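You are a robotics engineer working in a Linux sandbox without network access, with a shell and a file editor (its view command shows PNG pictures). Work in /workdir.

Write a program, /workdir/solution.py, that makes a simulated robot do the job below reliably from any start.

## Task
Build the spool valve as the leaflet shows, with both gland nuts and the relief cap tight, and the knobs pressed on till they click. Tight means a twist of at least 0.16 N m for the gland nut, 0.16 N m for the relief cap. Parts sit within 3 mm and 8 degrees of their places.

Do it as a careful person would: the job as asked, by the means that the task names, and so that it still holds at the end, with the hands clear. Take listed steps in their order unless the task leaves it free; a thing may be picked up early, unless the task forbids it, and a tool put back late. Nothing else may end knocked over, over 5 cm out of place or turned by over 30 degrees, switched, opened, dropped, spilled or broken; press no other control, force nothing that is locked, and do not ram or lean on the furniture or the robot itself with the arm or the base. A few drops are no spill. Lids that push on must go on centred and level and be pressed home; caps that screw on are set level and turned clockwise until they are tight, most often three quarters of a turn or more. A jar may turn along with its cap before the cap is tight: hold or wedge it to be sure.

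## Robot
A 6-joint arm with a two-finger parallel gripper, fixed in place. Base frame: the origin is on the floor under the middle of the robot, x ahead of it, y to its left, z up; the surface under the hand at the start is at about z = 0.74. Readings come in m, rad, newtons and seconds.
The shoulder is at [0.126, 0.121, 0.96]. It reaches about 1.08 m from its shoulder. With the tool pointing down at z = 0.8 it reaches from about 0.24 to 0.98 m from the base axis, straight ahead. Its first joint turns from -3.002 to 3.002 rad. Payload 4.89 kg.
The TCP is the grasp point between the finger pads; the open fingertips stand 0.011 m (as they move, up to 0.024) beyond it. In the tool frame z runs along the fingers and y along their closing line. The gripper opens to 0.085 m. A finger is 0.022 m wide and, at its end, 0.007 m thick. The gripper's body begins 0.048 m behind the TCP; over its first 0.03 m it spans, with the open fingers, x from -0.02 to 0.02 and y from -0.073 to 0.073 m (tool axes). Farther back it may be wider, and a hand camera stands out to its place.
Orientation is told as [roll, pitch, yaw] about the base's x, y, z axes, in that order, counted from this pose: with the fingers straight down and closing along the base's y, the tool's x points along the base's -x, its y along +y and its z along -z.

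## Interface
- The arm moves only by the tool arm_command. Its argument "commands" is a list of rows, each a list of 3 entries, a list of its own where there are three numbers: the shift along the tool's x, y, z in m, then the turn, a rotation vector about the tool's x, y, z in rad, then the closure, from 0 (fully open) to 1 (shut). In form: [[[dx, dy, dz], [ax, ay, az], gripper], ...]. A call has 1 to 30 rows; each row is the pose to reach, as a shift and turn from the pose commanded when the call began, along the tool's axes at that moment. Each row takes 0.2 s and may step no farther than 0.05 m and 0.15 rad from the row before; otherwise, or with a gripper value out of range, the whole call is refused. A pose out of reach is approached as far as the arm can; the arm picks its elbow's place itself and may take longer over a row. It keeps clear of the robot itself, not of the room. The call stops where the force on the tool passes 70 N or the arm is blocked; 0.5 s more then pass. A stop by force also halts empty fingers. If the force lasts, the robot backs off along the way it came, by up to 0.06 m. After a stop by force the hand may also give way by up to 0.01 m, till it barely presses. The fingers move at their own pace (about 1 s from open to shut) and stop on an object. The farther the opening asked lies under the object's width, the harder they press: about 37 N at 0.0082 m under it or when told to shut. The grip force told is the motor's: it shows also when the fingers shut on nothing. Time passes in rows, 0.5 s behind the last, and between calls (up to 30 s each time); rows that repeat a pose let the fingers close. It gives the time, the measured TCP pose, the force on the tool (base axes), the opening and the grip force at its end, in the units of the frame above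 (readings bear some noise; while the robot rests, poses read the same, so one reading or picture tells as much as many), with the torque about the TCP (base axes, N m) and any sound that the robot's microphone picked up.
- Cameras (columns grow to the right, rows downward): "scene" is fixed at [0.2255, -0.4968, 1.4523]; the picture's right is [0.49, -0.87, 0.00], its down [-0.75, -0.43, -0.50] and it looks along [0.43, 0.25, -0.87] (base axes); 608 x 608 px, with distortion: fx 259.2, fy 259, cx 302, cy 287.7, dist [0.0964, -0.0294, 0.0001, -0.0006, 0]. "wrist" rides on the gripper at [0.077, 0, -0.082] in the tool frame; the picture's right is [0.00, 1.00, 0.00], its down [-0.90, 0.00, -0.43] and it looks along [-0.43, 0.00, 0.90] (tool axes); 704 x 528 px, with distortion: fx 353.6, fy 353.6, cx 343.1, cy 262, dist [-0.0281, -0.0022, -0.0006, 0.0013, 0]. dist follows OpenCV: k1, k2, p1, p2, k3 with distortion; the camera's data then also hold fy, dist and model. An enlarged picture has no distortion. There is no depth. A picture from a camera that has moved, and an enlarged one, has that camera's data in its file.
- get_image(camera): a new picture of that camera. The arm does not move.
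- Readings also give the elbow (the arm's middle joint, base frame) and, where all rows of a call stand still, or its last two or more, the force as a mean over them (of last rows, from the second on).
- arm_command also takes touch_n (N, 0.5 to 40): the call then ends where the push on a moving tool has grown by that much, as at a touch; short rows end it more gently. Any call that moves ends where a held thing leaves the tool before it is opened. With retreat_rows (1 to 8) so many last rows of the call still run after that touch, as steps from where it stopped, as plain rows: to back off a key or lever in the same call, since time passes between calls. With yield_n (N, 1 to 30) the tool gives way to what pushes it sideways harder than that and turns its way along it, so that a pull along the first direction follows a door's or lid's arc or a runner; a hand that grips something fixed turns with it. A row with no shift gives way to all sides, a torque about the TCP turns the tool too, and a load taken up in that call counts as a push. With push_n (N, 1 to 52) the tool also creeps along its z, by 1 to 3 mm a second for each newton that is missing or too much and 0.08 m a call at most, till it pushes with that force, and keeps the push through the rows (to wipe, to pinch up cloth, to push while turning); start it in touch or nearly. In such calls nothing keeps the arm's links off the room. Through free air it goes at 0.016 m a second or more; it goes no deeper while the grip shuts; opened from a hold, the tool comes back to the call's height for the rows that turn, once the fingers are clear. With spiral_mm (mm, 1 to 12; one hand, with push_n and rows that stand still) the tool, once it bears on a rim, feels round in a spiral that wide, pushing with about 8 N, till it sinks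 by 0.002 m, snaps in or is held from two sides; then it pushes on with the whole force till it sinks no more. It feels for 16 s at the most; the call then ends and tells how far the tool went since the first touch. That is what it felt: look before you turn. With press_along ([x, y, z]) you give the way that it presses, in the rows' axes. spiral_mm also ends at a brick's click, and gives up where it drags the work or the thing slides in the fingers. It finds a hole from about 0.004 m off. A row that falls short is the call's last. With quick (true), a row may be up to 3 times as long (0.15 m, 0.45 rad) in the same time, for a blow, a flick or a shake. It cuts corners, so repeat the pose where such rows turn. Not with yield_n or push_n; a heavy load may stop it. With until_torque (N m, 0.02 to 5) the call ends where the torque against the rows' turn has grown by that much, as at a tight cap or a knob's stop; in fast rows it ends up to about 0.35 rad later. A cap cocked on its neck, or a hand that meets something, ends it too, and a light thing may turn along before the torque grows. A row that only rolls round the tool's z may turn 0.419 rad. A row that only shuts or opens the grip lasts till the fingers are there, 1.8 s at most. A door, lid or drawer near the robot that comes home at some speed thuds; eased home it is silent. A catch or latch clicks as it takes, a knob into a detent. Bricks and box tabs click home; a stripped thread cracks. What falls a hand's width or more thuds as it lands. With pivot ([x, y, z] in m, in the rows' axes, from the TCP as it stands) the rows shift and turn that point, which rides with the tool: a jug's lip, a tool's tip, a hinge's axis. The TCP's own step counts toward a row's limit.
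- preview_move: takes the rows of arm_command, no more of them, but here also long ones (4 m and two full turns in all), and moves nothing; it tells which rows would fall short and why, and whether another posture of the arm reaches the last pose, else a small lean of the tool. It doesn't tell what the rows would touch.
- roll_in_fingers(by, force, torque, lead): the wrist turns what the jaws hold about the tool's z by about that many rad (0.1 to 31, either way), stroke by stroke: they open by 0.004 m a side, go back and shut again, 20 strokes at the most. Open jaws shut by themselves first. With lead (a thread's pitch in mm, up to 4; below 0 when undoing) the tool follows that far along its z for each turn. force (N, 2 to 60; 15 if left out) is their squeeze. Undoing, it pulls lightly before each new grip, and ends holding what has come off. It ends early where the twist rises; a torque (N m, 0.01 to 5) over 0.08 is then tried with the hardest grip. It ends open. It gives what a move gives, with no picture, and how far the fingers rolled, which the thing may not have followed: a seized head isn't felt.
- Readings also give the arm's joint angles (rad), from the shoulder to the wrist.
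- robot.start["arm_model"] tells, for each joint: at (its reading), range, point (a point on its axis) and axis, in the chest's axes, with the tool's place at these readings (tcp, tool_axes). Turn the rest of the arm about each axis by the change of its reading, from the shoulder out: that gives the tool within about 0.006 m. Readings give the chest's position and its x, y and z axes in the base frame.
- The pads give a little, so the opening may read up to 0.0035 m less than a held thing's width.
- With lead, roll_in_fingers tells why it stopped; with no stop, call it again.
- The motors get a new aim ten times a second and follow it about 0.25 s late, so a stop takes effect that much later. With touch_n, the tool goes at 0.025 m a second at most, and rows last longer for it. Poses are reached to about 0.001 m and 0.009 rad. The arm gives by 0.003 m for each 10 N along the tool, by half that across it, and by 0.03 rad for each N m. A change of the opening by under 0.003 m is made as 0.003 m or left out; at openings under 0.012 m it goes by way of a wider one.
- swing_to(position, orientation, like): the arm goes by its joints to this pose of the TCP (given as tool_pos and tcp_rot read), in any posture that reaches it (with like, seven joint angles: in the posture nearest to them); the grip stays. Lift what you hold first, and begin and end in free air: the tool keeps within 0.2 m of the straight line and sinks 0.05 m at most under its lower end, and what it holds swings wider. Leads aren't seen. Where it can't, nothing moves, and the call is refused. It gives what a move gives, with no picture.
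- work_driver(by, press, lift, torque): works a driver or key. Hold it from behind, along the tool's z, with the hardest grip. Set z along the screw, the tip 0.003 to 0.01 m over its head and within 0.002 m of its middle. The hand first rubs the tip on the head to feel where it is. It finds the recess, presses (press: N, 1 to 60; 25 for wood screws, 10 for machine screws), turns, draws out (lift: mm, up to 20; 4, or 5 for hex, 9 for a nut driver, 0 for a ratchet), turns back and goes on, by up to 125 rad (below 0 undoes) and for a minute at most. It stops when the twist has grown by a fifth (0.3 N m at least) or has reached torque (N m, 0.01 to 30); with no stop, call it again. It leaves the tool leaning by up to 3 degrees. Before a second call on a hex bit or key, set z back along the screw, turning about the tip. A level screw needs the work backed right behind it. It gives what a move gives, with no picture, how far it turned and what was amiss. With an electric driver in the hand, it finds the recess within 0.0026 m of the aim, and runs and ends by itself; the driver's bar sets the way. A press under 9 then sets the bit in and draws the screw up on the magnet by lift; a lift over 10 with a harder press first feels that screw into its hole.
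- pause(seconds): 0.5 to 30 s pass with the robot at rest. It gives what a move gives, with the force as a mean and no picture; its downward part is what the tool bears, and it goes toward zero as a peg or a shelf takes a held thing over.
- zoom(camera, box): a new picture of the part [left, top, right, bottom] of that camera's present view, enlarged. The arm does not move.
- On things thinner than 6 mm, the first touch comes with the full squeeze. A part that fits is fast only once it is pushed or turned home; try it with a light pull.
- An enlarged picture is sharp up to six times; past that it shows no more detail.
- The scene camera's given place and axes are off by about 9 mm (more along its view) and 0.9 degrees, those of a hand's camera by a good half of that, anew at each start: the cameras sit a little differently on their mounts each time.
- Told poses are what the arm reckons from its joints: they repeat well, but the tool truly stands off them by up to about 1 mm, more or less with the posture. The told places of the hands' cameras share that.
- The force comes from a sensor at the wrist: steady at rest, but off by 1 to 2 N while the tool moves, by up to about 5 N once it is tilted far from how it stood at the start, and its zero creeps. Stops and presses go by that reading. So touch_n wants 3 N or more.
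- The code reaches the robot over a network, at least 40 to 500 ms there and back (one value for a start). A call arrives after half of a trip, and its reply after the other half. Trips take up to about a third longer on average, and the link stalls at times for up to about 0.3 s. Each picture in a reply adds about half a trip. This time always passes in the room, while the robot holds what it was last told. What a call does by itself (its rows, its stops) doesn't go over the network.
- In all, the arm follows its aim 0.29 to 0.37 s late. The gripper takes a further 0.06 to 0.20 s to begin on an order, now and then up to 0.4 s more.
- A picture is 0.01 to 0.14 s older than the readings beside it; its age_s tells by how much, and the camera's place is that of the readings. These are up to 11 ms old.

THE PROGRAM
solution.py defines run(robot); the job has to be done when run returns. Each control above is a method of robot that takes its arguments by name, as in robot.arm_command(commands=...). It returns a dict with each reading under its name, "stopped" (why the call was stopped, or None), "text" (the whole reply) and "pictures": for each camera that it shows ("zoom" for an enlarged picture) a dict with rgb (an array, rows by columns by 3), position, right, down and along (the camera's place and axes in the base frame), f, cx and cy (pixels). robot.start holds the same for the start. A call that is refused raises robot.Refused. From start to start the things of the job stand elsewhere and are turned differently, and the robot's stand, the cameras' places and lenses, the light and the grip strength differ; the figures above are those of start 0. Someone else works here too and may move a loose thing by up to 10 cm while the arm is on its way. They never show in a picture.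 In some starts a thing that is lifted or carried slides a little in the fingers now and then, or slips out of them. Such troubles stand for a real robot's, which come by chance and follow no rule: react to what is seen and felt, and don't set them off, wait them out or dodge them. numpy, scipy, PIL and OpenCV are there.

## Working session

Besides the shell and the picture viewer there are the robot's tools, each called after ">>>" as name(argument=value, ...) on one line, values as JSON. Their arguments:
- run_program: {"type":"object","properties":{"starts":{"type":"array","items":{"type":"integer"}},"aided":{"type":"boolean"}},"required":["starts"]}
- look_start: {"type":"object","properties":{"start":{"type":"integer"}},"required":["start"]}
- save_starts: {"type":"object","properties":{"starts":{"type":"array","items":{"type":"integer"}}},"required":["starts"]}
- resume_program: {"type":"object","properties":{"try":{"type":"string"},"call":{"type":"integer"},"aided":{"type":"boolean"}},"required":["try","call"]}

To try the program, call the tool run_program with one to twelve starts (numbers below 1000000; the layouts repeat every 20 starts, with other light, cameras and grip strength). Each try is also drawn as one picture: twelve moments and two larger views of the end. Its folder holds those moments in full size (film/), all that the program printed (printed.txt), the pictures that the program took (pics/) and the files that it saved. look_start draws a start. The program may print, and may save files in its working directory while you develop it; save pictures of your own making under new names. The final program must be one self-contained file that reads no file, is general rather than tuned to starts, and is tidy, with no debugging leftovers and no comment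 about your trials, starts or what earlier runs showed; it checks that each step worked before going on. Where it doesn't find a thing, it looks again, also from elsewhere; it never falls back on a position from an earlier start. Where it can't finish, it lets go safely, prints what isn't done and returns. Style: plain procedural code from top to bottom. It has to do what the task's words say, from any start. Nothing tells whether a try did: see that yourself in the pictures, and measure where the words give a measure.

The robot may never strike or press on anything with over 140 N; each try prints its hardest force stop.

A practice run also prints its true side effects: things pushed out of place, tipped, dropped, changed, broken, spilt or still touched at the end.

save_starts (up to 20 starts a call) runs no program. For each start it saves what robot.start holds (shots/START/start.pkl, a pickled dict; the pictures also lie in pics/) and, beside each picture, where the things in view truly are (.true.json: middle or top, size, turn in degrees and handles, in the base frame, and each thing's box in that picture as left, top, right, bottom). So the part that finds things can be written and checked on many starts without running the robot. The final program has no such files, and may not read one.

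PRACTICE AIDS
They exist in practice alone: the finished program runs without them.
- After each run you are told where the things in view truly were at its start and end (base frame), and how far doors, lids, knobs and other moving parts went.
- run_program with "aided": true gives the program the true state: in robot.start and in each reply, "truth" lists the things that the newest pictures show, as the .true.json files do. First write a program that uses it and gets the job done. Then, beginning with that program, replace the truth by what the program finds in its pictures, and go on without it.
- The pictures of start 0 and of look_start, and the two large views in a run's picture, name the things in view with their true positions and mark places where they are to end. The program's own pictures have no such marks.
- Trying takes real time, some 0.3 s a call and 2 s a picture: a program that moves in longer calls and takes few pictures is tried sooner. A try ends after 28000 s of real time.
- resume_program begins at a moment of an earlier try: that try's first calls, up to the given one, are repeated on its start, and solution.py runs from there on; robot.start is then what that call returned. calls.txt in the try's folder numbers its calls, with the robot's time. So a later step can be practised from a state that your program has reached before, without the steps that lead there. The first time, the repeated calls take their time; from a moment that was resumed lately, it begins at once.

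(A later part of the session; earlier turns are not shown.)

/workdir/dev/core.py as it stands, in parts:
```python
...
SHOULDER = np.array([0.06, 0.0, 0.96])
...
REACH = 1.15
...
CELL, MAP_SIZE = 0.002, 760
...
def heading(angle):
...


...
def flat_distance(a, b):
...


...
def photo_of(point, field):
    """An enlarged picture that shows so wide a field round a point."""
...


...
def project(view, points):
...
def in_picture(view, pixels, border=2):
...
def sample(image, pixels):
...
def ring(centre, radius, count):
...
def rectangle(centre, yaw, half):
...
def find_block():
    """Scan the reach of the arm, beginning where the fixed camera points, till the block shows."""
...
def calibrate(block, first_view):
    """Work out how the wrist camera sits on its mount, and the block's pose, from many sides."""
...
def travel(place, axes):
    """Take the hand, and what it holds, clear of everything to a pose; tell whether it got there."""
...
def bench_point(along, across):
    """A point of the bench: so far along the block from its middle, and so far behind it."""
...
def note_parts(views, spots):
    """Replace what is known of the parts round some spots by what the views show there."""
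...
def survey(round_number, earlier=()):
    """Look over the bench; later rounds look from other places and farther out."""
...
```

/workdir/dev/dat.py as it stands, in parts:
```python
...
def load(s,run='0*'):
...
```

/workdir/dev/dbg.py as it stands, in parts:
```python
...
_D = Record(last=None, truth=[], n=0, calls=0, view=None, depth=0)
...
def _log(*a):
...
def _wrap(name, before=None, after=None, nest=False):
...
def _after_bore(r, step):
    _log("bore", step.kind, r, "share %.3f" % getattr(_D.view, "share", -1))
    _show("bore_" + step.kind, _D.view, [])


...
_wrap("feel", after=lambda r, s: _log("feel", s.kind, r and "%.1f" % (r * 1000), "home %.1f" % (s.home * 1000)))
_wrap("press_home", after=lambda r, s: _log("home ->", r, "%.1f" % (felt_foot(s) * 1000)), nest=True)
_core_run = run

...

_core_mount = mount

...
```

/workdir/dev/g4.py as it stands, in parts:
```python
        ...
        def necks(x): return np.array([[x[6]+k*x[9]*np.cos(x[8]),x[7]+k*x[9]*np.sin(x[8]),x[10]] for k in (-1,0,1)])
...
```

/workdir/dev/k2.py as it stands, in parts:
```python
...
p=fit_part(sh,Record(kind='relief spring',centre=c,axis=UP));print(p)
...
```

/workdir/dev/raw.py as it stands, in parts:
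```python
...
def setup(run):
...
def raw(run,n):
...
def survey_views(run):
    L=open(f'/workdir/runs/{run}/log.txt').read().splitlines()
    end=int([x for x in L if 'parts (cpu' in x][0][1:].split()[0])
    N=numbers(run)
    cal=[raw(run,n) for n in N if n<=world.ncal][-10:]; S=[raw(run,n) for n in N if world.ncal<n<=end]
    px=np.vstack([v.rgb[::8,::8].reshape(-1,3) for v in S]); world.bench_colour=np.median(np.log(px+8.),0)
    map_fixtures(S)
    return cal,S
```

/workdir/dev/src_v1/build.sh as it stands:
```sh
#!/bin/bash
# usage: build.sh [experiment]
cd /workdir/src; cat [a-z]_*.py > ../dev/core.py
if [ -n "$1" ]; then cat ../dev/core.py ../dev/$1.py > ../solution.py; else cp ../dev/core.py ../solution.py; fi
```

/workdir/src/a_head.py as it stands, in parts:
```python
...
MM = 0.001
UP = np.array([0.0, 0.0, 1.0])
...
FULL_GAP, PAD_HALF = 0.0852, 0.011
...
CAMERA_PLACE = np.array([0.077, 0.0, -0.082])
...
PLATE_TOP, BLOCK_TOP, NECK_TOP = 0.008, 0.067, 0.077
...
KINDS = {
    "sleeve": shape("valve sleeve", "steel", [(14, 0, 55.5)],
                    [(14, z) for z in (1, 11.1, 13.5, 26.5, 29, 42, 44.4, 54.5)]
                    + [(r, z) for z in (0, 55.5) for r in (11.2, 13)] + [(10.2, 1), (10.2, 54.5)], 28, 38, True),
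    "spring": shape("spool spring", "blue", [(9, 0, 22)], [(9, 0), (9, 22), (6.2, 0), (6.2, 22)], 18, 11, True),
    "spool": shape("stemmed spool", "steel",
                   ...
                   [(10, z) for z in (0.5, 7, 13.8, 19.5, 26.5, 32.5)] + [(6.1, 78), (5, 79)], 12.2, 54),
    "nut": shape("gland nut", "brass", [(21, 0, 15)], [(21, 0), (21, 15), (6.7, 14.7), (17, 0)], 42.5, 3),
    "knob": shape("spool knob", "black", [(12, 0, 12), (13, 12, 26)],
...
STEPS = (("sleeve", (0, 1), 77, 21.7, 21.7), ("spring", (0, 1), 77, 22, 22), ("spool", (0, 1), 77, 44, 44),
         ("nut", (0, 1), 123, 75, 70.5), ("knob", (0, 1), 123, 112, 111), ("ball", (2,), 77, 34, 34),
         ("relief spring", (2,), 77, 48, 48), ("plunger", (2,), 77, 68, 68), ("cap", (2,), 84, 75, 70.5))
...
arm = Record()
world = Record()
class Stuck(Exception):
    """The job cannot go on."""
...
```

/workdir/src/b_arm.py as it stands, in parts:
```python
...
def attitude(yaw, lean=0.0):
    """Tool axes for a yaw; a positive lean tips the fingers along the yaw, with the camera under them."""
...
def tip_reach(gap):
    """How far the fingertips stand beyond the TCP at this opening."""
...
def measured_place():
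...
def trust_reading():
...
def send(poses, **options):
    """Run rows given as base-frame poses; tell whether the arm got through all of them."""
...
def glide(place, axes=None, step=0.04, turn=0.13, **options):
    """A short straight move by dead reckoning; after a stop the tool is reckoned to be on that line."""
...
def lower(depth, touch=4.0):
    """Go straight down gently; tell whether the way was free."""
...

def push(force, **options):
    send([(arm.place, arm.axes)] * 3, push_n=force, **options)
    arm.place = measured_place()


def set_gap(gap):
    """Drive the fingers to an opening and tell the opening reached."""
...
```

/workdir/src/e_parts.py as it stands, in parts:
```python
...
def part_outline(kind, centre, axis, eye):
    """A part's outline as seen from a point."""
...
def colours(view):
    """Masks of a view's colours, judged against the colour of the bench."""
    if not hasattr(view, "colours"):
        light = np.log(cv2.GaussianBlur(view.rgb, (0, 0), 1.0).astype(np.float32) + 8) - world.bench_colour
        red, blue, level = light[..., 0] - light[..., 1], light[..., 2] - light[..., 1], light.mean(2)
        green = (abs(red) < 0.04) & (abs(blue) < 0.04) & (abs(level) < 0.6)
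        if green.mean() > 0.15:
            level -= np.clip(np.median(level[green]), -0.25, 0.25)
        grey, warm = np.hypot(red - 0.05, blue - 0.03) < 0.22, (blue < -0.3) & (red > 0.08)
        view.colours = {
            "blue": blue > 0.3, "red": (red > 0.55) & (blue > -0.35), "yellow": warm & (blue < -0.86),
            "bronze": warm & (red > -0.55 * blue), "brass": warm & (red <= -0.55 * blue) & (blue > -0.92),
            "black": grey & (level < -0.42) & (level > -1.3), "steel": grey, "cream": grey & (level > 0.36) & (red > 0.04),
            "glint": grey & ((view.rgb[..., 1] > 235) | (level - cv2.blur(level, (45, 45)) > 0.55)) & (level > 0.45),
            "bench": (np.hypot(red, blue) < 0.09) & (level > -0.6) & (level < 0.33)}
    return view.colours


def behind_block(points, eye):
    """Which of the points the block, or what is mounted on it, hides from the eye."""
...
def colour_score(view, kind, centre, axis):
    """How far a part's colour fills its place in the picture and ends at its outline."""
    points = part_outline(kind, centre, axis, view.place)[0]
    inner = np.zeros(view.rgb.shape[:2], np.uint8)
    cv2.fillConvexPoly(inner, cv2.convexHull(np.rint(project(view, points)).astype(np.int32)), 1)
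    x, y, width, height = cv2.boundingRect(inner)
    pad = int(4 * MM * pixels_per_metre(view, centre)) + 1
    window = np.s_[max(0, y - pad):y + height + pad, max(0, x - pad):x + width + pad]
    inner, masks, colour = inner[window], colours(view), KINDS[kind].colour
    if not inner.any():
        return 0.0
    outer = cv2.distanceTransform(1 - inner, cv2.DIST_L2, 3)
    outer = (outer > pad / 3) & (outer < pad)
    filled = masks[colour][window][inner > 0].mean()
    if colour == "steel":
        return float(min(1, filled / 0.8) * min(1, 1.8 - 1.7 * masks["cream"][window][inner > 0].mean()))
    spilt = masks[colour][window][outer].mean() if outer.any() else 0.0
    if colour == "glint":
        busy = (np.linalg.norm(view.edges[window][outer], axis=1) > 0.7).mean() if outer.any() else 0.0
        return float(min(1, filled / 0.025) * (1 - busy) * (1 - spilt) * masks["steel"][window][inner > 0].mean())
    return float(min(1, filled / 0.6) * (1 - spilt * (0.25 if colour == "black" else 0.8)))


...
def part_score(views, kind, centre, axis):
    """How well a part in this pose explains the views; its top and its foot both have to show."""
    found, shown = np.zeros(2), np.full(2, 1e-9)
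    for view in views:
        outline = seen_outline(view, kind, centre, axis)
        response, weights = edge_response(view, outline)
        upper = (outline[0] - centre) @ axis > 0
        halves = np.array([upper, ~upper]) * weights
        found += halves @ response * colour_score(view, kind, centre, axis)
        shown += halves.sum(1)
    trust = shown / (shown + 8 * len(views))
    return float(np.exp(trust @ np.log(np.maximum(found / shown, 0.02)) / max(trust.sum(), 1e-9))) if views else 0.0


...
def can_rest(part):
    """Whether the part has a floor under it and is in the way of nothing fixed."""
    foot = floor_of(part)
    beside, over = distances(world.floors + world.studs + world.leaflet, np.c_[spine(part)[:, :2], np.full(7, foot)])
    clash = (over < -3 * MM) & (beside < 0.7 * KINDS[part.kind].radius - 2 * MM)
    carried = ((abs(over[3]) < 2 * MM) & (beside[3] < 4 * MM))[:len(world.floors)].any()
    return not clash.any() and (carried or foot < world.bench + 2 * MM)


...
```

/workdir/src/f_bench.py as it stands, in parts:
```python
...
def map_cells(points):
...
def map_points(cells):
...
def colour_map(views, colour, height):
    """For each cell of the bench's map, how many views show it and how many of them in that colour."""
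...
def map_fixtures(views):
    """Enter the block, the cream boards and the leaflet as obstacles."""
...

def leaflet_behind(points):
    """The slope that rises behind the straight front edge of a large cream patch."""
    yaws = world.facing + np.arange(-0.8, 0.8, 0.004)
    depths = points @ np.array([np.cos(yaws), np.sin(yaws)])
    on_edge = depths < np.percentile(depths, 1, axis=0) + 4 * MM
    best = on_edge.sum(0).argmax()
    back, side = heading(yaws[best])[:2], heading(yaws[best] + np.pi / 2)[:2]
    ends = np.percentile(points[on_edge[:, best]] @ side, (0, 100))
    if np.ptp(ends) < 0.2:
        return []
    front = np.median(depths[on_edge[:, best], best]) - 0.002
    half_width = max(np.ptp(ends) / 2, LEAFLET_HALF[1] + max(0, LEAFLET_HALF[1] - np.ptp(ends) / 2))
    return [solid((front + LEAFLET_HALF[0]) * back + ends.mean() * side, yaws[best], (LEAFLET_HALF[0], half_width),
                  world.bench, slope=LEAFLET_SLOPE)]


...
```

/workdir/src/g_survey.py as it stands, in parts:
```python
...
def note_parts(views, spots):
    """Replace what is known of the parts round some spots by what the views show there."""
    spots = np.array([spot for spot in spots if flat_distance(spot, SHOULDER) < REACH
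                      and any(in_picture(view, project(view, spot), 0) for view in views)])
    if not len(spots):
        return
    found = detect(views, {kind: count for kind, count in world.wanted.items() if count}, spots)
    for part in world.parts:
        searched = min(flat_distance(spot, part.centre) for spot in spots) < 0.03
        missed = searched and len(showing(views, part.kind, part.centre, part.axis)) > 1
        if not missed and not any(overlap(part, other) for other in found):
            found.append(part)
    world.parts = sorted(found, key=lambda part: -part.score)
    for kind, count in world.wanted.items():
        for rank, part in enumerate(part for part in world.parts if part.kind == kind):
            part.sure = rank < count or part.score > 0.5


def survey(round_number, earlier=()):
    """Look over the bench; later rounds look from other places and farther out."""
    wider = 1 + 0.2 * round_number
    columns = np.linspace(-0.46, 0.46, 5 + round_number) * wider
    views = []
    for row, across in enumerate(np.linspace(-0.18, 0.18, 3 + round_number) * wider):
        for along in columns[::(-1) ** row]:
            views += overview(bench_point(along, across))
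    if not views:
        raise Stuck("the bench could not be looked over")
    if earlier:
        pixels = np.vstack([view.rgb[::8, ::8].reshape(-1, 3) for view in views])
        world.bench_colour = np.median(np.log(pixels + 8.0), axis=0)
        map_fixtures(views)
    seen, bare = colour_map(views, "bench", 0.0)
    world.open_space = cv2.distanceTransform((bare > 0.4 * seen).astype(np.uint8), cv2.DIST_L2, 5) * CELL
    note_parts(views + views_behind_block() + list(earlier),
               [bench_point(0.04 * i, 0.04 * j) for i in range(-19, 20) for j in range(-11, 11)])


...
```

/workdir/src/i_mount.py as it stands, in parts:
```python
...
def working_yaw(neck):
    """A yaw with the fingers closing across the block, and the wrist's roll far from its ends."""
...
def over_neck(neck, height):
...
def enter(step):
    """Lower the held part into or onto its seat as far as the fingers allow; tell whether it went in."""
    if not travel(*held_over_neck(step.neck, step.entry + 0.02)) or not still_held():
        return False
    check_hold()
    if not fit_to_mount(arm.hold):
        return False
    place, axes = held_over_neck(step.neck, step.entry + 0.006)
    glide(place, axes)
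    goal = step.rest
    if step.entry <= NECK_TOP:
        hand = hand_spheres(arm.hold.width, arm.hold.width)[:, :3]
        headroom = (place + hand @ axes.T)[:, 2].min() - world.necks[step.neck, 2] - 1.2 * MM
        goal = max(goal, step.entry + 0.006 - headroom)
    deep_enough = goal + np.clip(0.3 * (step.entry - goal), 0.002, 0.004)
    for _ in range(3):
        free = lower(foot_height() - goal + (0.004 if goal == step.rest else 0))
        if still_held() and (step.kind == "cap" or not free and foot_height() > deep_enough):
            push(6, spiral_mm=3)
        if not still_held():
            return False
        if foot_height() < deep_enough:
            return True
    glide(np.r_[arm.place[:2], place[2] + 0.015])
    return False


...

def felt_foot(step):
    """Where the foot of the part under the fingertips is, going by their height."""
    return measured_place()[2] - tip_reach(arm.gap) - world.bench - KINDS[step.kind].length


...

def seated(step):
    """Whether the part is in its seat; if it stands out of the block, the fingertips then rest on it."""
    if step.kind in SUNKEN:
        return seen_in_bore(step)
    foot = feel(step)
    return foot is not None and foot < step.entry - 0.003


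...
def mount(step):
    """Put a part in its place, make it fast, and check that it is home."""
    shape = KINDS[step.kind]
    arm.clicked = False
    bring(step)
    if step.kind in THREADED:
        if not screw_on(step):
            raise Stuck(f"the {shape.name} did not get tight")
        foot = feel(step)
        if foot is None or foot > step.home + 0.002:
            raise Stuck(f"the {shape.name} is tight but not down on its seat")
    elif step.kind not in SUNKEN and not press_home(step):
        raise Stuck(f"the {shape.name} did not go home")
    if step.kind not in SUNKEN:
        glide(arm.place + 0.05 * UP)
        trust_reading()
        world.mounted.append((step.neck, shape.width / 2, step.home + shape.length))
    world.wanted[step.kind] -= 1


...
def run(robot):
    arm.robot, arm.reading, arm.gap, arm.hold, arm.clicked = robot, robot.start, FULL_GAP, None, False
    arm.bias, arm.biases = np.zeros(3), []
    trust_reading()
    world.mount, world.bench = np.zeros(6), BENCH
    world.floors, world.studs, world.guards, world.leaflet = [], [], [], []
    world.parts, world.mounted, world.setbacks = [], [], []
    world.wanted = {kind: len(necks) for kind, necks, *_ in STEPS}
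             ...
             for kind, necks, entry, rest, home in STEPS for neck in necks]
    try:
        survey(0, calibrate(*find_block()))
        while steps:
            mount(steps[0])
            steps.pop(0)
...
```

```bash
cd /workdir/src; python3 - <<'EOF'
import re
def sub(f,a,b):
    s=open(f).read(); assert s.count(a)==1,(f,a,s.count(a)); open(f,'w').write(s.replace(a,b))
sub('a_head.py','shape("gland nut", "brass"','shape("gland nut", "yellow"')
sub('e_parts.py','''            "blue": blue > 0.3, "red": (red > 0.55) & (blue > -0.35), "yellow": warm & (blue < -0.86),
            "bronze": warm & (red > -0.55 * blue), "brass": warm & (red <= -0.55 * blue) & (blue > -0.92),
''','''            "blue": blue > 0.3, "red": (red > 0.55) & (blue > -0.35),
            "bronze": warm & (red > -0.57 * blue), "yellow": warm & (red <= -0.57 * blue),
''')
sub('e_parts.py','''    points = part_outline(kind, centre, axis, view.place)[0]
    inner = np.zeros(view.rgb.shape[:2], np.uint8)
    cv2.fillConvexPoly''','''    points = part_outline(kind, centre, axis, view.place)[0]
    points = points[~behind_block(points, view.place)]
    if len(points) < 10:
        return 0.0
    inner = np.zeros(view.rgb.shape[:2], np.uint8)
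    cv2.fillConvexPoly''')
sub('b_arm.py','''def push(force, **options):
    send([(arm.place, arm.axes)] * 3, push_n=force, **options)
''','''def push(force, rows=10, **options):
    """Let the tool creep along its fingers till it presses with a force."""
    send([(arm.place, arm.axes)] * rows, push_n=force, **options)
''')
sub('i_mount.py','push(6, spiral_mm=3)','push(6, rows=3, spiral_mm=3)')
s=open('i_mount.py').read()
a=s.index('def felt_foot(step):'); b=s.index('def seated(step):')
s=s[:a]+'''def felt_height():
    """How high over the bench the fingertips are."""
    return measured_place()[2] - tip_reach(arm.gap) - world.felt_bench


def touch_down(neck, highest, lowest, gap=0.0):
    """Set the fingertips lightly on what stands over a neck between two heights; tell whether they met anything."""
    arm.gap, axes = gap, attitude(working_yaw(neck))
    if not travel(over_neck(neck, highest + tip_reach(gap) + 0.012), axes):
        raise Stuck("the hand could not get over the block")
    set_gap(gap)
    glide(over_neck(neck, highest + tip_reach(gap) + 0.004), axes)
    return not lower(highest + 0.004 - lowest)


def gauge_fingers():
    """Touch the narrow neck, so that heights can be felt better than the camera tells them."""
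    world.felt_bench = world.bench
    if not touch_down(2, NECK_TOP + 0.003, NECK_TOP - 0.005):
        raise Stuck("the block is not where it was seen")
    world.felt_bench += felt_height() - NECK_TOP
    glide(arm.place + 0.05 * UP)
    trust_reading()


def feel(step):
    """Set the fingertips on top of a part in its seat; tell how high its foot is, or None if it is absent."""
    length = KINDS[step.kind].length
    if touch_down(step.neck, step.entry + length, step.home + length - 0.005, 0.02 * (step.kind == "nut")):
        return felt_height() - length
    return None


def press_home(step):
    """Press on the part under the fingertips, harder and harder, till it is home or a knob has clicked."""
    def standing_out():
        return felt_height() - KINDS[step.kind].length - step.home

    for force in (15, 26, 36, 45, 52):
        if arm.clicked if step.kind == "knob" else standing_out() < 1.2 * MM:
            return True
        push(force)
        glide(arm.place + 0.022 * UP)
        lower(0.04)
    return arm.clicked or standing_out() < (0.7 if step.kind == "knob" else 1.2) * MM


def seen_in_bore(step):
    """Whether a picture straight down the bore shows the part: a spring by its colour, the ball by its dark rim."""
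    shape, mouth = KINDS[step.kind], world.necks[step.neck]
    arm.gap, axes = FULL_GAP, attitude(working_yaw(step.neck))
    if not travel(mouth + 0.17 * UP - axes @ CAMERA_PLACE, axes):
        raise Stuck("the hand could not get over the block")
    view = photo_of(mouth, 0.05)

    def shown(image, inner, outer):
        rings = [ring(mouth, share * shape.radius, 40)[0] for share in np.linspace(inner, outer, 8)]
        return sample(image.astype(np.float32), project(view, np.array(rings)))

    if step.kind == "ball":
        light = view.rgb.mean(2)
        return np.percentile(shown(light, 0.4, 0.8), 20) < 0.4 * np.median(shown(light, 0.1, 0.2))
    return shown(colours(view)[shape.colour], 0.4, 1.1).mean() > 0.12


'''+s[b:]
s=s.replace('''        survey(0, calibrate(*find_block()))
''','''        survey(0, calibrate(*find_block()))
        gauge_fingers()
''')
s=s.replace("if foot is None or foot > step.home + 0.002:","if foot is None or foot > step.home + 0.0015:")
open('i_mount.py','w').write(s)
s=open('../dev/dbg.py').read()
s=s.replace('''_log("bore", step.kind, r, "share %.3f" % getattr(_D.view, "share", -1))''','''_log("bore", step.kind, r or "!! EMPTY")''')
s=s.replace('''(felt_foot(s) * 1000)''','''((felt_height() - KINDS[s.kind].length) * 1000)''')
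s=s[:s.index('_core_mount = mount')]
s=s.replace('_core_run = run','_wrap("gauge_fingers", after=lambda r: _log("gauged", world.felt_bench, world.bench))\n_core_run = run')
open('../dev/dbg.py','w').write(s)
EOF
./build.sh dbg; cd ../dev; python3 k2.py; cat > k4.py <<'EOF'
from raw import *
import sys,time
for run in sys.argv[1:]:
    setup(run); cal,S=survey_views(run); t=time.time()
    world.wanted={kind: len(necks) for kind, necks, *_ in STEPS}
    note_parts(S+cal,[bench_point(0.04 * i, 0.04 * j) for i in range(-19, 20) for j in range(-11, 11)])
    print(run,round(time.time()-t),"; ".join("%s %s%s %.2f%s" % (p.kind, "(%.0f %.0f %.0f)" % tuple(p.centre * 1000), "" if p.axis[2] > 0.7 else "L" if p.axis[2] > -0.7 else "INV", p.score, "" if p.sure else "?") for p in world.parts if p.sure or p.score > 0.3))
EOF
for r in 020_start2 020_start3 020_start4 020_start5; do python3 k4.py $r & done; wait; nproc
```

```text
namespace(kind='relief spring', centre=array([ 0.68679568, -0.45288311,  0.7584    ]), axis=array([0., 0., 1.]), score=0.6823421134922101, placed=False)
36 True vis 0.75 edge 0.60 col 0.93 part 0.55 px/mm 1.5
38 True vis 0.71 edge 0.40 col 0.88 part 0.38 px/mm 1.5
44 False vis 0.70 edge 0.24 col 0.76 part 0.24 px/mm 1.7
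46 True vis 0.74 edge 0.49 col 0.87 part 0.43 px/mm 1.7
52 True vis 1.00 edge 0.78 col 1.00 part 0.79 px/mm 2.5
55 True vis 1.00 edge 0.75 col 1.00 part 0.77 px/mm 2.2
2 False vis 0.17 edge 0.11 col 0.00 part 0.02 px/mm 0.7
3 False vis 0.17 edge 0.11 col 0.49 part 0.25 px/mm 2.0
6 True vis 1.00 edge 0.82 col 1.00 part 0.82 px/mm 2.6
8 True vis 0.77 edge 0.68 col 1.00 part 0.71 px/mm 2.2
10 True vis 0.75 edge 0.64 col 1.00 part 0.72 px/mm 2.6
12 False vis 0.00 edge 0.00 col 0.00 part 0.38 px/mm 2.2
14 True vis 0.70 edge 0.61 col 1.00 part 0.72 px/mm 2.0
16 True vis 0.82 edge 0.71 col 1.00 part 0.64 px/mm 2.3
18 False vis 0.47 edge 0.32 col 0.99 part 0.58 px/mm 2.3
20 False vis 0.14 edge 0.10 col 0.27 part 0.15 px/mm 2.0
020_start3 111 plunger (691 -538 748) 0.72; spring (685 -192 751) 0.71; spring (882 -452 751) 0.70; nut (451 -299 748) 0.70; nut (554 -647 748) 0.69; cap (548 -340 752) 0.69; relief spring (687 -453 758) 0.68; sleeve (813 -434 754)L 0.63; knob (398 -713 753) 0.62; spool (765 -462 780) 0.62; knob (492 -395 753) 0.56; ball (842 -517 748) 0.55; spool (850 -96 780) 0.53; sleeve (710 -247 768) 0.53; knob (937 280 753)L 0.40?; spool (337 -1000 780) 0.36?; sleeve (322 -1077 754)L 0.35?; spool (337 -985 780) 0.35?; sleeve (322 -1047 754)L 0.33?; spool (447 -1102 762)L 0.33?
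020_start5 118 relief spring (421 -434 750) 0.79; nut (506 -830 748) 0.76; nut (346 -704 748) 0.75; cap (560 -691 752) 0.72; spring (564 -324 751) 0.71; plunger (395 -739 748) 0.69; spool (702 -440 788) 0.67; knob (406 -857 753) 0.66; knob (619 -766 753) 0.65; ball (371 -601 748) 0.63; spring (589 -407 749)L 0.61; spool (556 -386 780) 0.58; sleeve (681 -520 768) 0.56; sleeve (176 -1116 754)L 0.54; sleeve (653 -193 768) 0.53; spool (46 -1005 750)L 0.41?; spool (175 -1097 780) 0.37?
020_start4 119 relief spring (312 -521 751) 0.80; spring (667 -488 752) 0.73; nut (535 -301 748) 0.72; spring (881 -32 752) 0.72; cap (543 -607 753) 0.71; nut (404 -669 748) 0.70; knob (481 -377 754) 0.61; spool (712 -31 780) 0.60; plunger (612 -452 757) 0.59; sleeve (787 -401 769) 0.59; sleeve (960 -91 769) 0.59; spool (915 -337 780) 0.58; knob (405 -333 754) 0.57; ball (608 -628 749) 0.52; spool (864 -777 751)L 0.44?; sleeve (907 304 769) 0.38?; spool (306 -947 780) 0.36?; spool (423 -1088 751)L 0.35?; sleeve (285 -991 755)L 0.34?; sleeve (292 -1035 755)L 0.34?; spool (307 -970 780) 0.31?; spool (443 -576 763)L 0.31?; spring (527 -1019 750)L 0.30?
020_start2 123 relief spring (601 -255 751) 0.81; nut (838 5 749) 0.74; plunger (764 72 749) 0.74; nut (573 -328 749) 0.74; knob (847 -267 754) 0.72; cap (735 -141 753) 0.72; spring (804 185 752) 0.70; sleeve (583 77 755)L 0.65; knob (582 -152 754) 0.63; spool (804 142 781) 0.62; spring (673 172 760) 0.62; ball (566 -12 749) 0.57; spool (571 111 751)L 0.54; sleeve (474 217 769) 0.53; spool (908 -663 781) 0.48?; spool (900 -648 781) 0.44?; spool (923 -603 781) 0.44?; sleeve (923 -674 755)L 0.42?; spool (930 -614 781) 0.40?; knob (934 707 754) 0.38?; spool (906 -605 781) 0.37?; spool (908 -631 781) 0.37?; sleeve (378 705 769) 0.36?; spring (1020 -498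 752) 0.30?
2
```

```bash
cd /workdir/dev; cat > k5.py <<'EOF'
from raw import *
ims=[]
for run,pts in (('020_start5',[(176,-1116),(46,-1005)]),('020_start2',[(908,-663),(934,707),(378,705)]),('020_start4',[(864,-777),(907,304),(306,-947)])):
    setup(run); cal,S=survey_views(run)
    for p in pts:
        c=np.r_[np.array(p)/1000,0.755]
        V=[v for v in S if in_picture(v,project(v,c))]
        v=V[0]; im=(255*(v.rgb[...,::-1]/255.)**.8).astype(np.uint8).copy()
        cv2.circle(im,tuple(project(v,c).astype(int).tolist()),40,(0,255,255),2)
        d=c-world.block[:3]
        print(run,p,len(V),'along %.2f across %.2f'%(d@heading(world.block[3]),d@heading(world.facing)),'reach %.2f'%flat_distance(c,SHOULDER))
        ims.append(cv2.resize(im,(440,330)))
cv2.imwrite('/workdir/pics/k5.png',np.vstack([np.hstack(ims[i:i+4]) for i in range(0,8,4)]))
EOF
python3 k5.py; python3 - <<'EOF'
import json,glob,numpy as np
names=('sleeve','spring','spool','nut','knob','ball','plunger','cap')
for s in range(20):
    T={}
    for f in glob.glob(f'/workdir/shots/{s}/pics/*.true.json'):
        d=json.load(open(f)); L=d if isinstance(d,list) else d.get('things',d)
        for t in L:
            if 'centre' in t: T[(t['name'],tuple(t['centre']))]=t
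    b=[t for t in T.values() if 'block' in t['name'] or 'body' in t['name']]
    if not b: print(s,{k[0] for k in T}); continue
    b=b[0]; c=np.array(b['centre']); y=np.radians(b['yaw']); f=np.array([-np.sin(y),np.cos(y),0]); f*=np.sign(f@c); a=np.array([f[1],-f[0],0])
    P=np.array([t['centre'] for t in T.values() if any(n in t['name'] for n in names) and t is not b and 'board' not in t['name']])
    print(s,len(P),'along %.2f %.2f across %.2f %.2f reach %.2f %.2f'%(((P-c)@a).min(),((P-c)@a).max(),((P-c)@f).min(),((P-c)@f).max(),np.hypot(P[:,0]-.06,P[:,1]).min(),np.hypot(P[:,0]-.06,P[:,1]).max()))
EOF
```

```text
0 {'valve sleeve', 'relief cap', 'spool knob', 'gland nut', 'steel ball', 'spool spring', 'stemmed spool', 'bronze plunger', 'relief spring'}
1 {'relief cap', 'spool knob', 'gland nut', 'steel ball', 'spool spring', 'stemmed spool', 'bronze plunger', 'valve sleeve'}
2 {'valve sleeve', 'relief cap', 'spool knob', 'gland nut', 'steel ball', 'spool spring', 'relief board', 'stemmed spool', 'bronze plunger', 'relief spring'}
3 {'relief cap', 'spool knob', 'gland nut', 'steel ball', 'spool spring', 'stemmed spool', 'bronze plunger', 'valve sleeve'}
4 {'valve sleeve', 'relief cap', 'spool knob', 'gland nut', 'steel ball', 'spool spring', 'relief board', 'stemmed spool', 'bronze plunger', 'relief spring'}
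5 {'valve sleeve', 'relief cap', 'spool knob', 'gland nut', 'steel ball', 'spool spring', 'stemmed spool', 'bronze plunger', 'relief spring'}
6 {'valve sleeve', 'relief cap', 'spool knob', 'spool board', 'gland nut', 'steel ball', 'spool spring', 'stemmed spool', 'bronze plunger', 'relief spring'}
7 {'valve sleeve', 'relief cap', 'spool knob', 'spool board', 'gland nut', 'steel ball', 'spool spring', 'relief board', 'stemmed spool', 'bronze plunger', 'relief spring'}
8 {'valve sleeve', 'relief cap', 'spool knob', 'spool board', 'gland nut', 'steel ball', 'spool spring', 'stemmed spool', 'bronze plunger', 'relief spring'}
9 {'valve sleeve', 'relief cap', 'spool knob', 'gland nut', 'steel ball', 'spool spring', 'stemmed spool', 'bronze plunger', 'relief spring'}
10 {'valve sleeve', 'relief cap', 'spool knob', 'gland nut', 'steel ball', 'spool spring', 'stemmed spool', 'bronze plunger', 'relief spring'}
11 {'valve sleeve', 'relief cap', 'spool knob', 'spool board', 'gland nut', 'steel ball', 'spool spring', 'stemmed spool', 'bronze plunger', 'relief spring'}
12 {'valve sleeve', 'relief cap', 'spool knob', 'gland nut', 'steel ball', 'spool spring', 'stemmed spool', 'bronze plunger', 'relief spring'}
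13 {'valve sleeve', 'relief cap', 'spool knob', 'gland nut', 'steel ball', 'spool spring', 'stemmed spool', 'bronze plunger', 'relief spring'}
14 {'valve sleeve', 'relief cap', 'spool knob', 'spool board', 'gland nut', 'steel ball', 'spool spring', 'relief board', 'stemmed spool', 'bronze plunger', 'relief spring'}
15 {'valve sleeve', 'relief cap', 'spool knob', 'spool board', 'gland nut', 'steel ball', 'spool spring', 'stemmed spool', 'bronze plunger', 'relief spring'}
16 {'valve sleeve', 'relief cap', 'spool knob', 'spool board', 'gland nut', 'steel ball', 'spool spring', 'stemmed spool', 'bronze plunger', 'relief spring'}
17 {'valve sleeve', 'relief cap', 'spool knob', 'gland nut', 'steel ball', 'spool spring', 'stemmed spool', 'bronze plunger', 'relief spring'}
18 {'valve sleeve', 'relief cap', 'spool knob', 'gland nut', 'steel ball', 'spool spring', 'stemmed spool', 'bronze plunger', 'relief spring'}
19 {'valve sleeve', 'relief cap', 'spool knob', 'gland nut', 'steel ball', 'spool spring', 'stemmed spool', 'bronze plunger', 'relief spring'}Traceback (most recent call last):
  File "/workdir/dev/k5.py", line 8, in <module>
    v=V[0]; im=(255*(v.rgb[...,::-1]/255.)**.8).astype(np.uint8).copy()
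      ~^^^
IndexError: list index out of range
```

View /workdir/pics/k5.png

```text
The path /workdir/pics/k5.png does not exist. Please provide a valid path.
```

```bash
cd /workdir/dev; sed -i 's/V=\[v for v in S if in_picture(v,project(v,c))\]/V=[v for v in S+cal if in_picture(v,project(v,c),-10)]/' k5.py; python3 k5.py
```

```text
020_start5 (176, -1116) 1 along -0.77 across 0.15 reach 1.12
020_start5 (46, -1005) 1 along -0.78 across -0.02 reach 1.01
020_start2 (908, -663) 1 along -0.71 across 0.24 reach 1.08
020_start2 (934, 707) 1 along 0.66 across 0.27 reach 1.12
020_start2 (378, 705) 1 along 0.65 across -0.29 reach 0.77
020_start4 (864, -777) 2 along -0.14 across 0.45 reach 1.12
020_start4 (907, 304) 1 along 0.65 across -0.29 reach 0.90
020_start4 (306, -947) 2 along -0.66 across 0.17 reach 0.98
```

View /workdir/pics/k5.png

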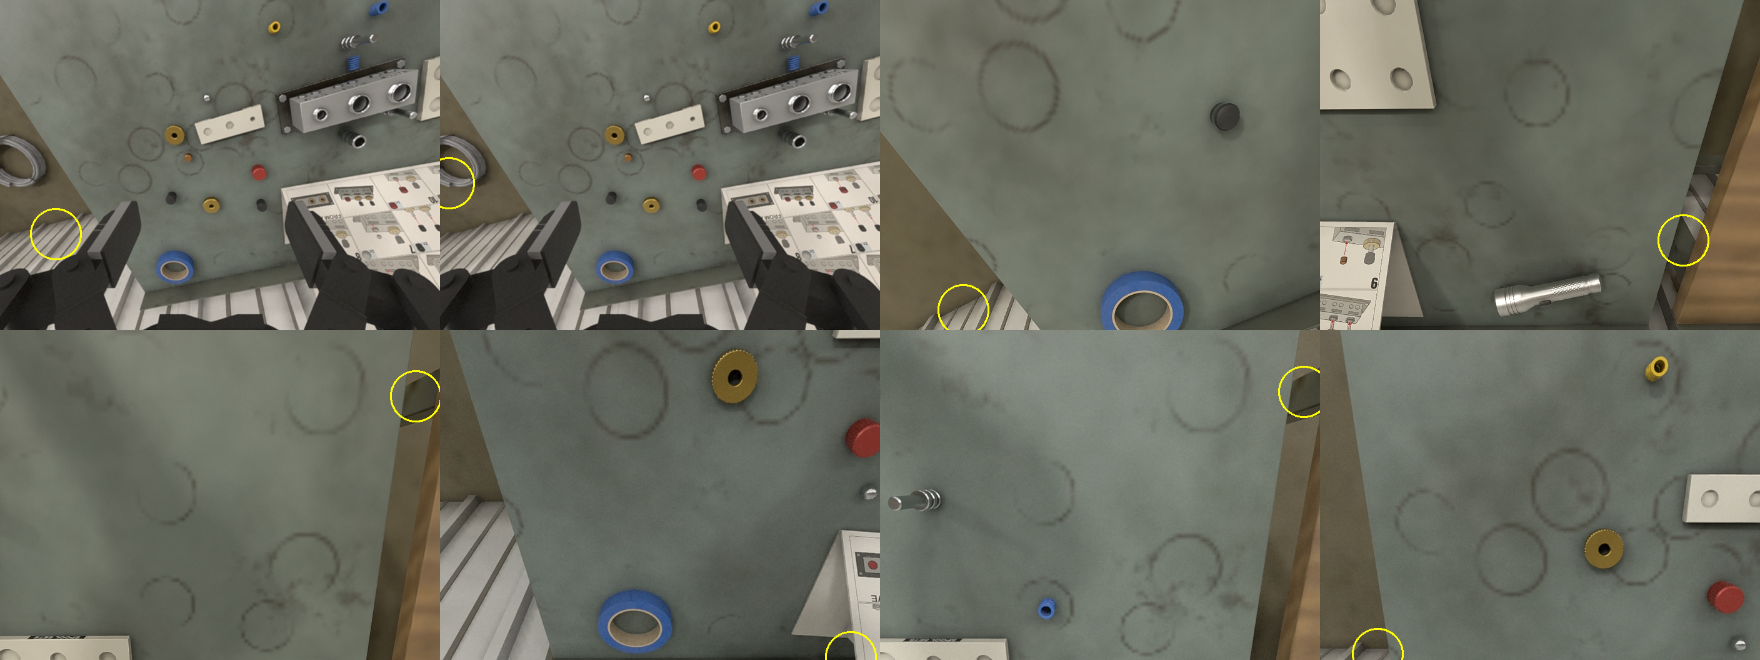

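```bash
cd /workdir/src; cat > ../dev/ed.py <<'EOF'
def sub(f,a,b):
    f='/workdir/src/'+f if '/' not in f else f
    s=open(f).read(); assert s.count(a)==1,(f,a,s.count(a)); open(f,'w').write(s.replace(a,b))
def between(f,a,b,new):
    f='/workdir/src/'+f if '/' not in f else f
    s=open(f).read(); i=s.index(a); j=s.index(b,i) if b else len(s); open(f,'w').write(s[:i]+new+s[j:])
EOF
cd ../dev; python3 - <<'EOF'
from ed import *
sub('e_parts.py','''    trust = shown / (shown + 8 * len(views))
    return float(np.exp(trust @ np.log(np.maximum(found / shown, 0.02)) / max(trust.sum(), 1e-9))) if views else 0.0
''','''    if shown.sum() < 12:
        return 0.0
    return float(np.exp(np.average(np.log(np.maximum(found / shown, 0.02)), weights=shown / (shown + 8 * len(views)))))
''')
sub('g_survey.py','''    spots = np.array([spot for spot in spots if flat_distance(spot, SHOULDER) < REACH
                      and any(in_picture(view, project(view, spot), 0) for view in views)])
    if not len(spots):
        return
''','''    spots = [spot for spot in spots if flat_distance(spot, SHOULDER) < REACH
             and cv2.pointPolygonTest(world.bench_outline, spot[:2].tolist(), True) > -0.02
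             and any(in_picture(view, project(view, spot), 0) for view in views)]
    if not spots:
        return
''')
sub('g_survey.py','''    seen, bare = colour_map(views, "bench", 0.0)
    world.open_space = cv2.distanceTransform((bare > 0.4 * seen).astype(np.uint8), cv2.DIST_L2, 5) * CELL
''','''    map_open_space(views)
''')
sub('f_bench.py','''def leaflet_behind(points):''','''def map_open_space(views):
    """Note how far each cell of the map is from anything but bare bench, and how far the bench reaches."""
    seen, bare = colour_map(views, "bench", 0.0)
    world.open_space = cv2.distanceTransform((bare > 0.4 * seen).astype(np.uint8), cv2.DIST_L2, 5) * CELL
    bare_points = np.vstack([map_points(np.argwhere(world.open_space > 0.025)),
                             rectangle(world.block[:3], world.block[3], (0.4, 0.2))[:, :2]])
    world.bench_outline = cv2.convexHull(bare_points.astype(np.float32))


def leaflet_behind(points):''')
sub('/workdir/dev/raw.py','[-10:]','[1:]')
sub('/workdir/dev/raw.py','    map_fixtures(S)\n','    map_fixtures(S[:15]); map_open_space(S[:15])\n')
EOF
../src/build.sh dbg; for r in 020_start2 020_start4; do python3 k4.py $r & done; wait; cat > k6.py <<'EOF'
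from raw import *
ims=[]
for run in ['020_start2','020_start3','020_start4','020_start5']:
    setup(run); cal,S=survey_views(run)
    im=cv2.cvtColor(np.clip(world.open_space*5000,0,255).astype(np.uint8),cv2.COLOR_GRAY2BGR)
    cv2.polylines(im,[map_cells(world.bench_outline[:,0])[:,::-1].astype(np.int32)],True,(0,255,255),2)
    ims.append(cv2.resize(im,(400,400)))
cv2.imwrite('/workdir/pics/k6.png',np.hstack(ims))
EOF
python3 k6.py
```

```text
020_start4 58 relief spring (312 -521 751) 0.80; spring (667 -488 752) 0.73; nut (535 -301 748) 0.72; spring (881 -32 752) 0.72; cap (543 -607 753) 0.71; nut (404 -669 748) 0.70; knob (481 -377 754) 0.61; spool (712 -31 780) 0.60; plunger (612 -452 757) 0.59; sleeve (787 -401 769) 0.59; sleeve (960 -91 769) 0.59; spool (915 -337 780) 0.58; knob (405 -333 754) 0.57; ball (608 -628 749) 0.52; spool (864 -777 751)L 0.44?; sleeve (907 304 769) 0.38?; spool (306 -947 780) 0.36?; spool (423 -1088 751)L 0.35?; spool (307 -970 780) 0.31?; spool (443 -576 763)L 0.31?; spring (527 -1019 750)L 0.30?
020_start2 61 relief spring (601 -255 751) 0.81; nut (838 5 749) 0.74; plunger (764 72 749) 0.74; nut (573 -328 749) 0.74; knob (847 -267 754) 0.72; cap (735 -141 753) 0.72; spring (804 185 752) 0.70; sleeve (583 77 755)L 0.65; knob (582 -152 754) 0.63; spool (804 142 781) 0.62; spring (673 172 760) 0.62; ball (566 -12 749) 0.57; spool (571 111 751)L 0.54; sleeve (474 217 769) 0.53; spool (922 -602 781) 0.42?; spool (930 -613 781) 0.40?; spool (906 -605 781) 0.37?; sleeve (378 705 769) 0.36?; spool (974 717 751)L 0.33?; spool (914 -591 781) 0.32?; spool (669 -245 763)L 0.30?; spring (1020 -498 752) 0.30?
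```

View /workdir/pics/k6.png

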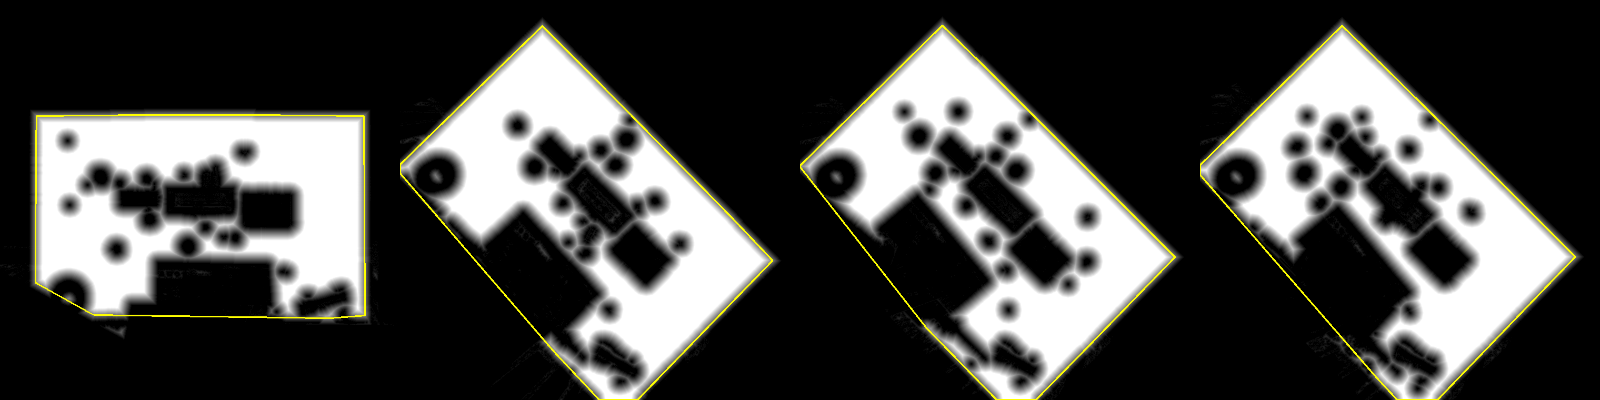

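```bash
cd /workdir/dev; python3 - <<'EOF'
from ed import *
sub('g_survey.py','''    spots = [spot for spot in spots if flat_distance(spot, SHOULDER) < REACH
             and cv2.pointPolygonTest(world.bench_outline, spot[:2].tolist(), True) > -0.02
             and any(in_picture(view, project(view, spot), 0) for view in views)]
''','''    spots = [spot for spot in spots
             if within_reach(spot) and any(in_picture(view, project(view, spot), 0) for view in views)]
''')
sub('f_bench.py','''def leaflet_behind(points):''','''def within_reach(point):
    """Whether a point lies over the bench and near enough for the arm."""
    inside = cv2.pointPolygonTest(world.bench_outline, point[:2].tolist(), True)
    return inside > -0.025 and flat_distance(point, SHOULDER) < REACH


def leaflet_behind(points):''')
sub('e_parts.py','''    return not clash.any() and (carried or foot < world.bench + 2 * MM)''','''    return not clash.any() and (carried or foot < world.bench + 2 * MM) and within_reach(part.centre)''')
EOF
../src/build.sh dbg; for r in 020_start2 020_start4; do python3 k4.py $r & done; wait
```

```text
020_start4 59 relief spring (312 -521 751) 0.80; spring (667 -488 752) 0.73; nut (535 -301 748) 0.72; spring (881 -32 752) 0.72; cap (543 -607 753) 0.71; nut (404 -669 748) 0.70; knob (481 -377 754) 0.61; spool (712 -31 780) 0.60; plunger (612 -452 757) 0.59; sleeve (787 -401 769) 0.59; sleeve (960 -91 769) 0.59; spool (915 -337 780) 0.58; knob (405 -333 754) 0.57; ball (608 -628 749) 0.52; spool (864 -777 751)L 0.44?; sleeve (905 297 769) 0.36?; spool (443 -576 763)L 0.31?; spring (527 -1019 750)L 0.30?
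020_start2 62 relief spring (601 -255 751) 0.81; nut (838 5 749) 0.74; plunger (764 72 749) 0.74; nut (573 -328 749) 0.74; knob (847 -267 754) 0.72; cap (735 -141 753) 0.72; spring (804 185 752) 0.70; sleeve (583 77 755)L 0.65; knob (582 -152 754) 0.63; spool (804 142 781) 0.62; spring (673 172 760) 0.62; ball (566 -12 749) 0.57; spool (571 111 751)L 0.54; sleeve (474 217 769) 0.53; sleeve (1058 449 755)L 0.36?; spool (914 -591 781) 0.32?; spool (669 -245 763)L 0.30?; spring (1020 -498 752) 0.30?; sleeve (942 -595 769) 0.30?
```

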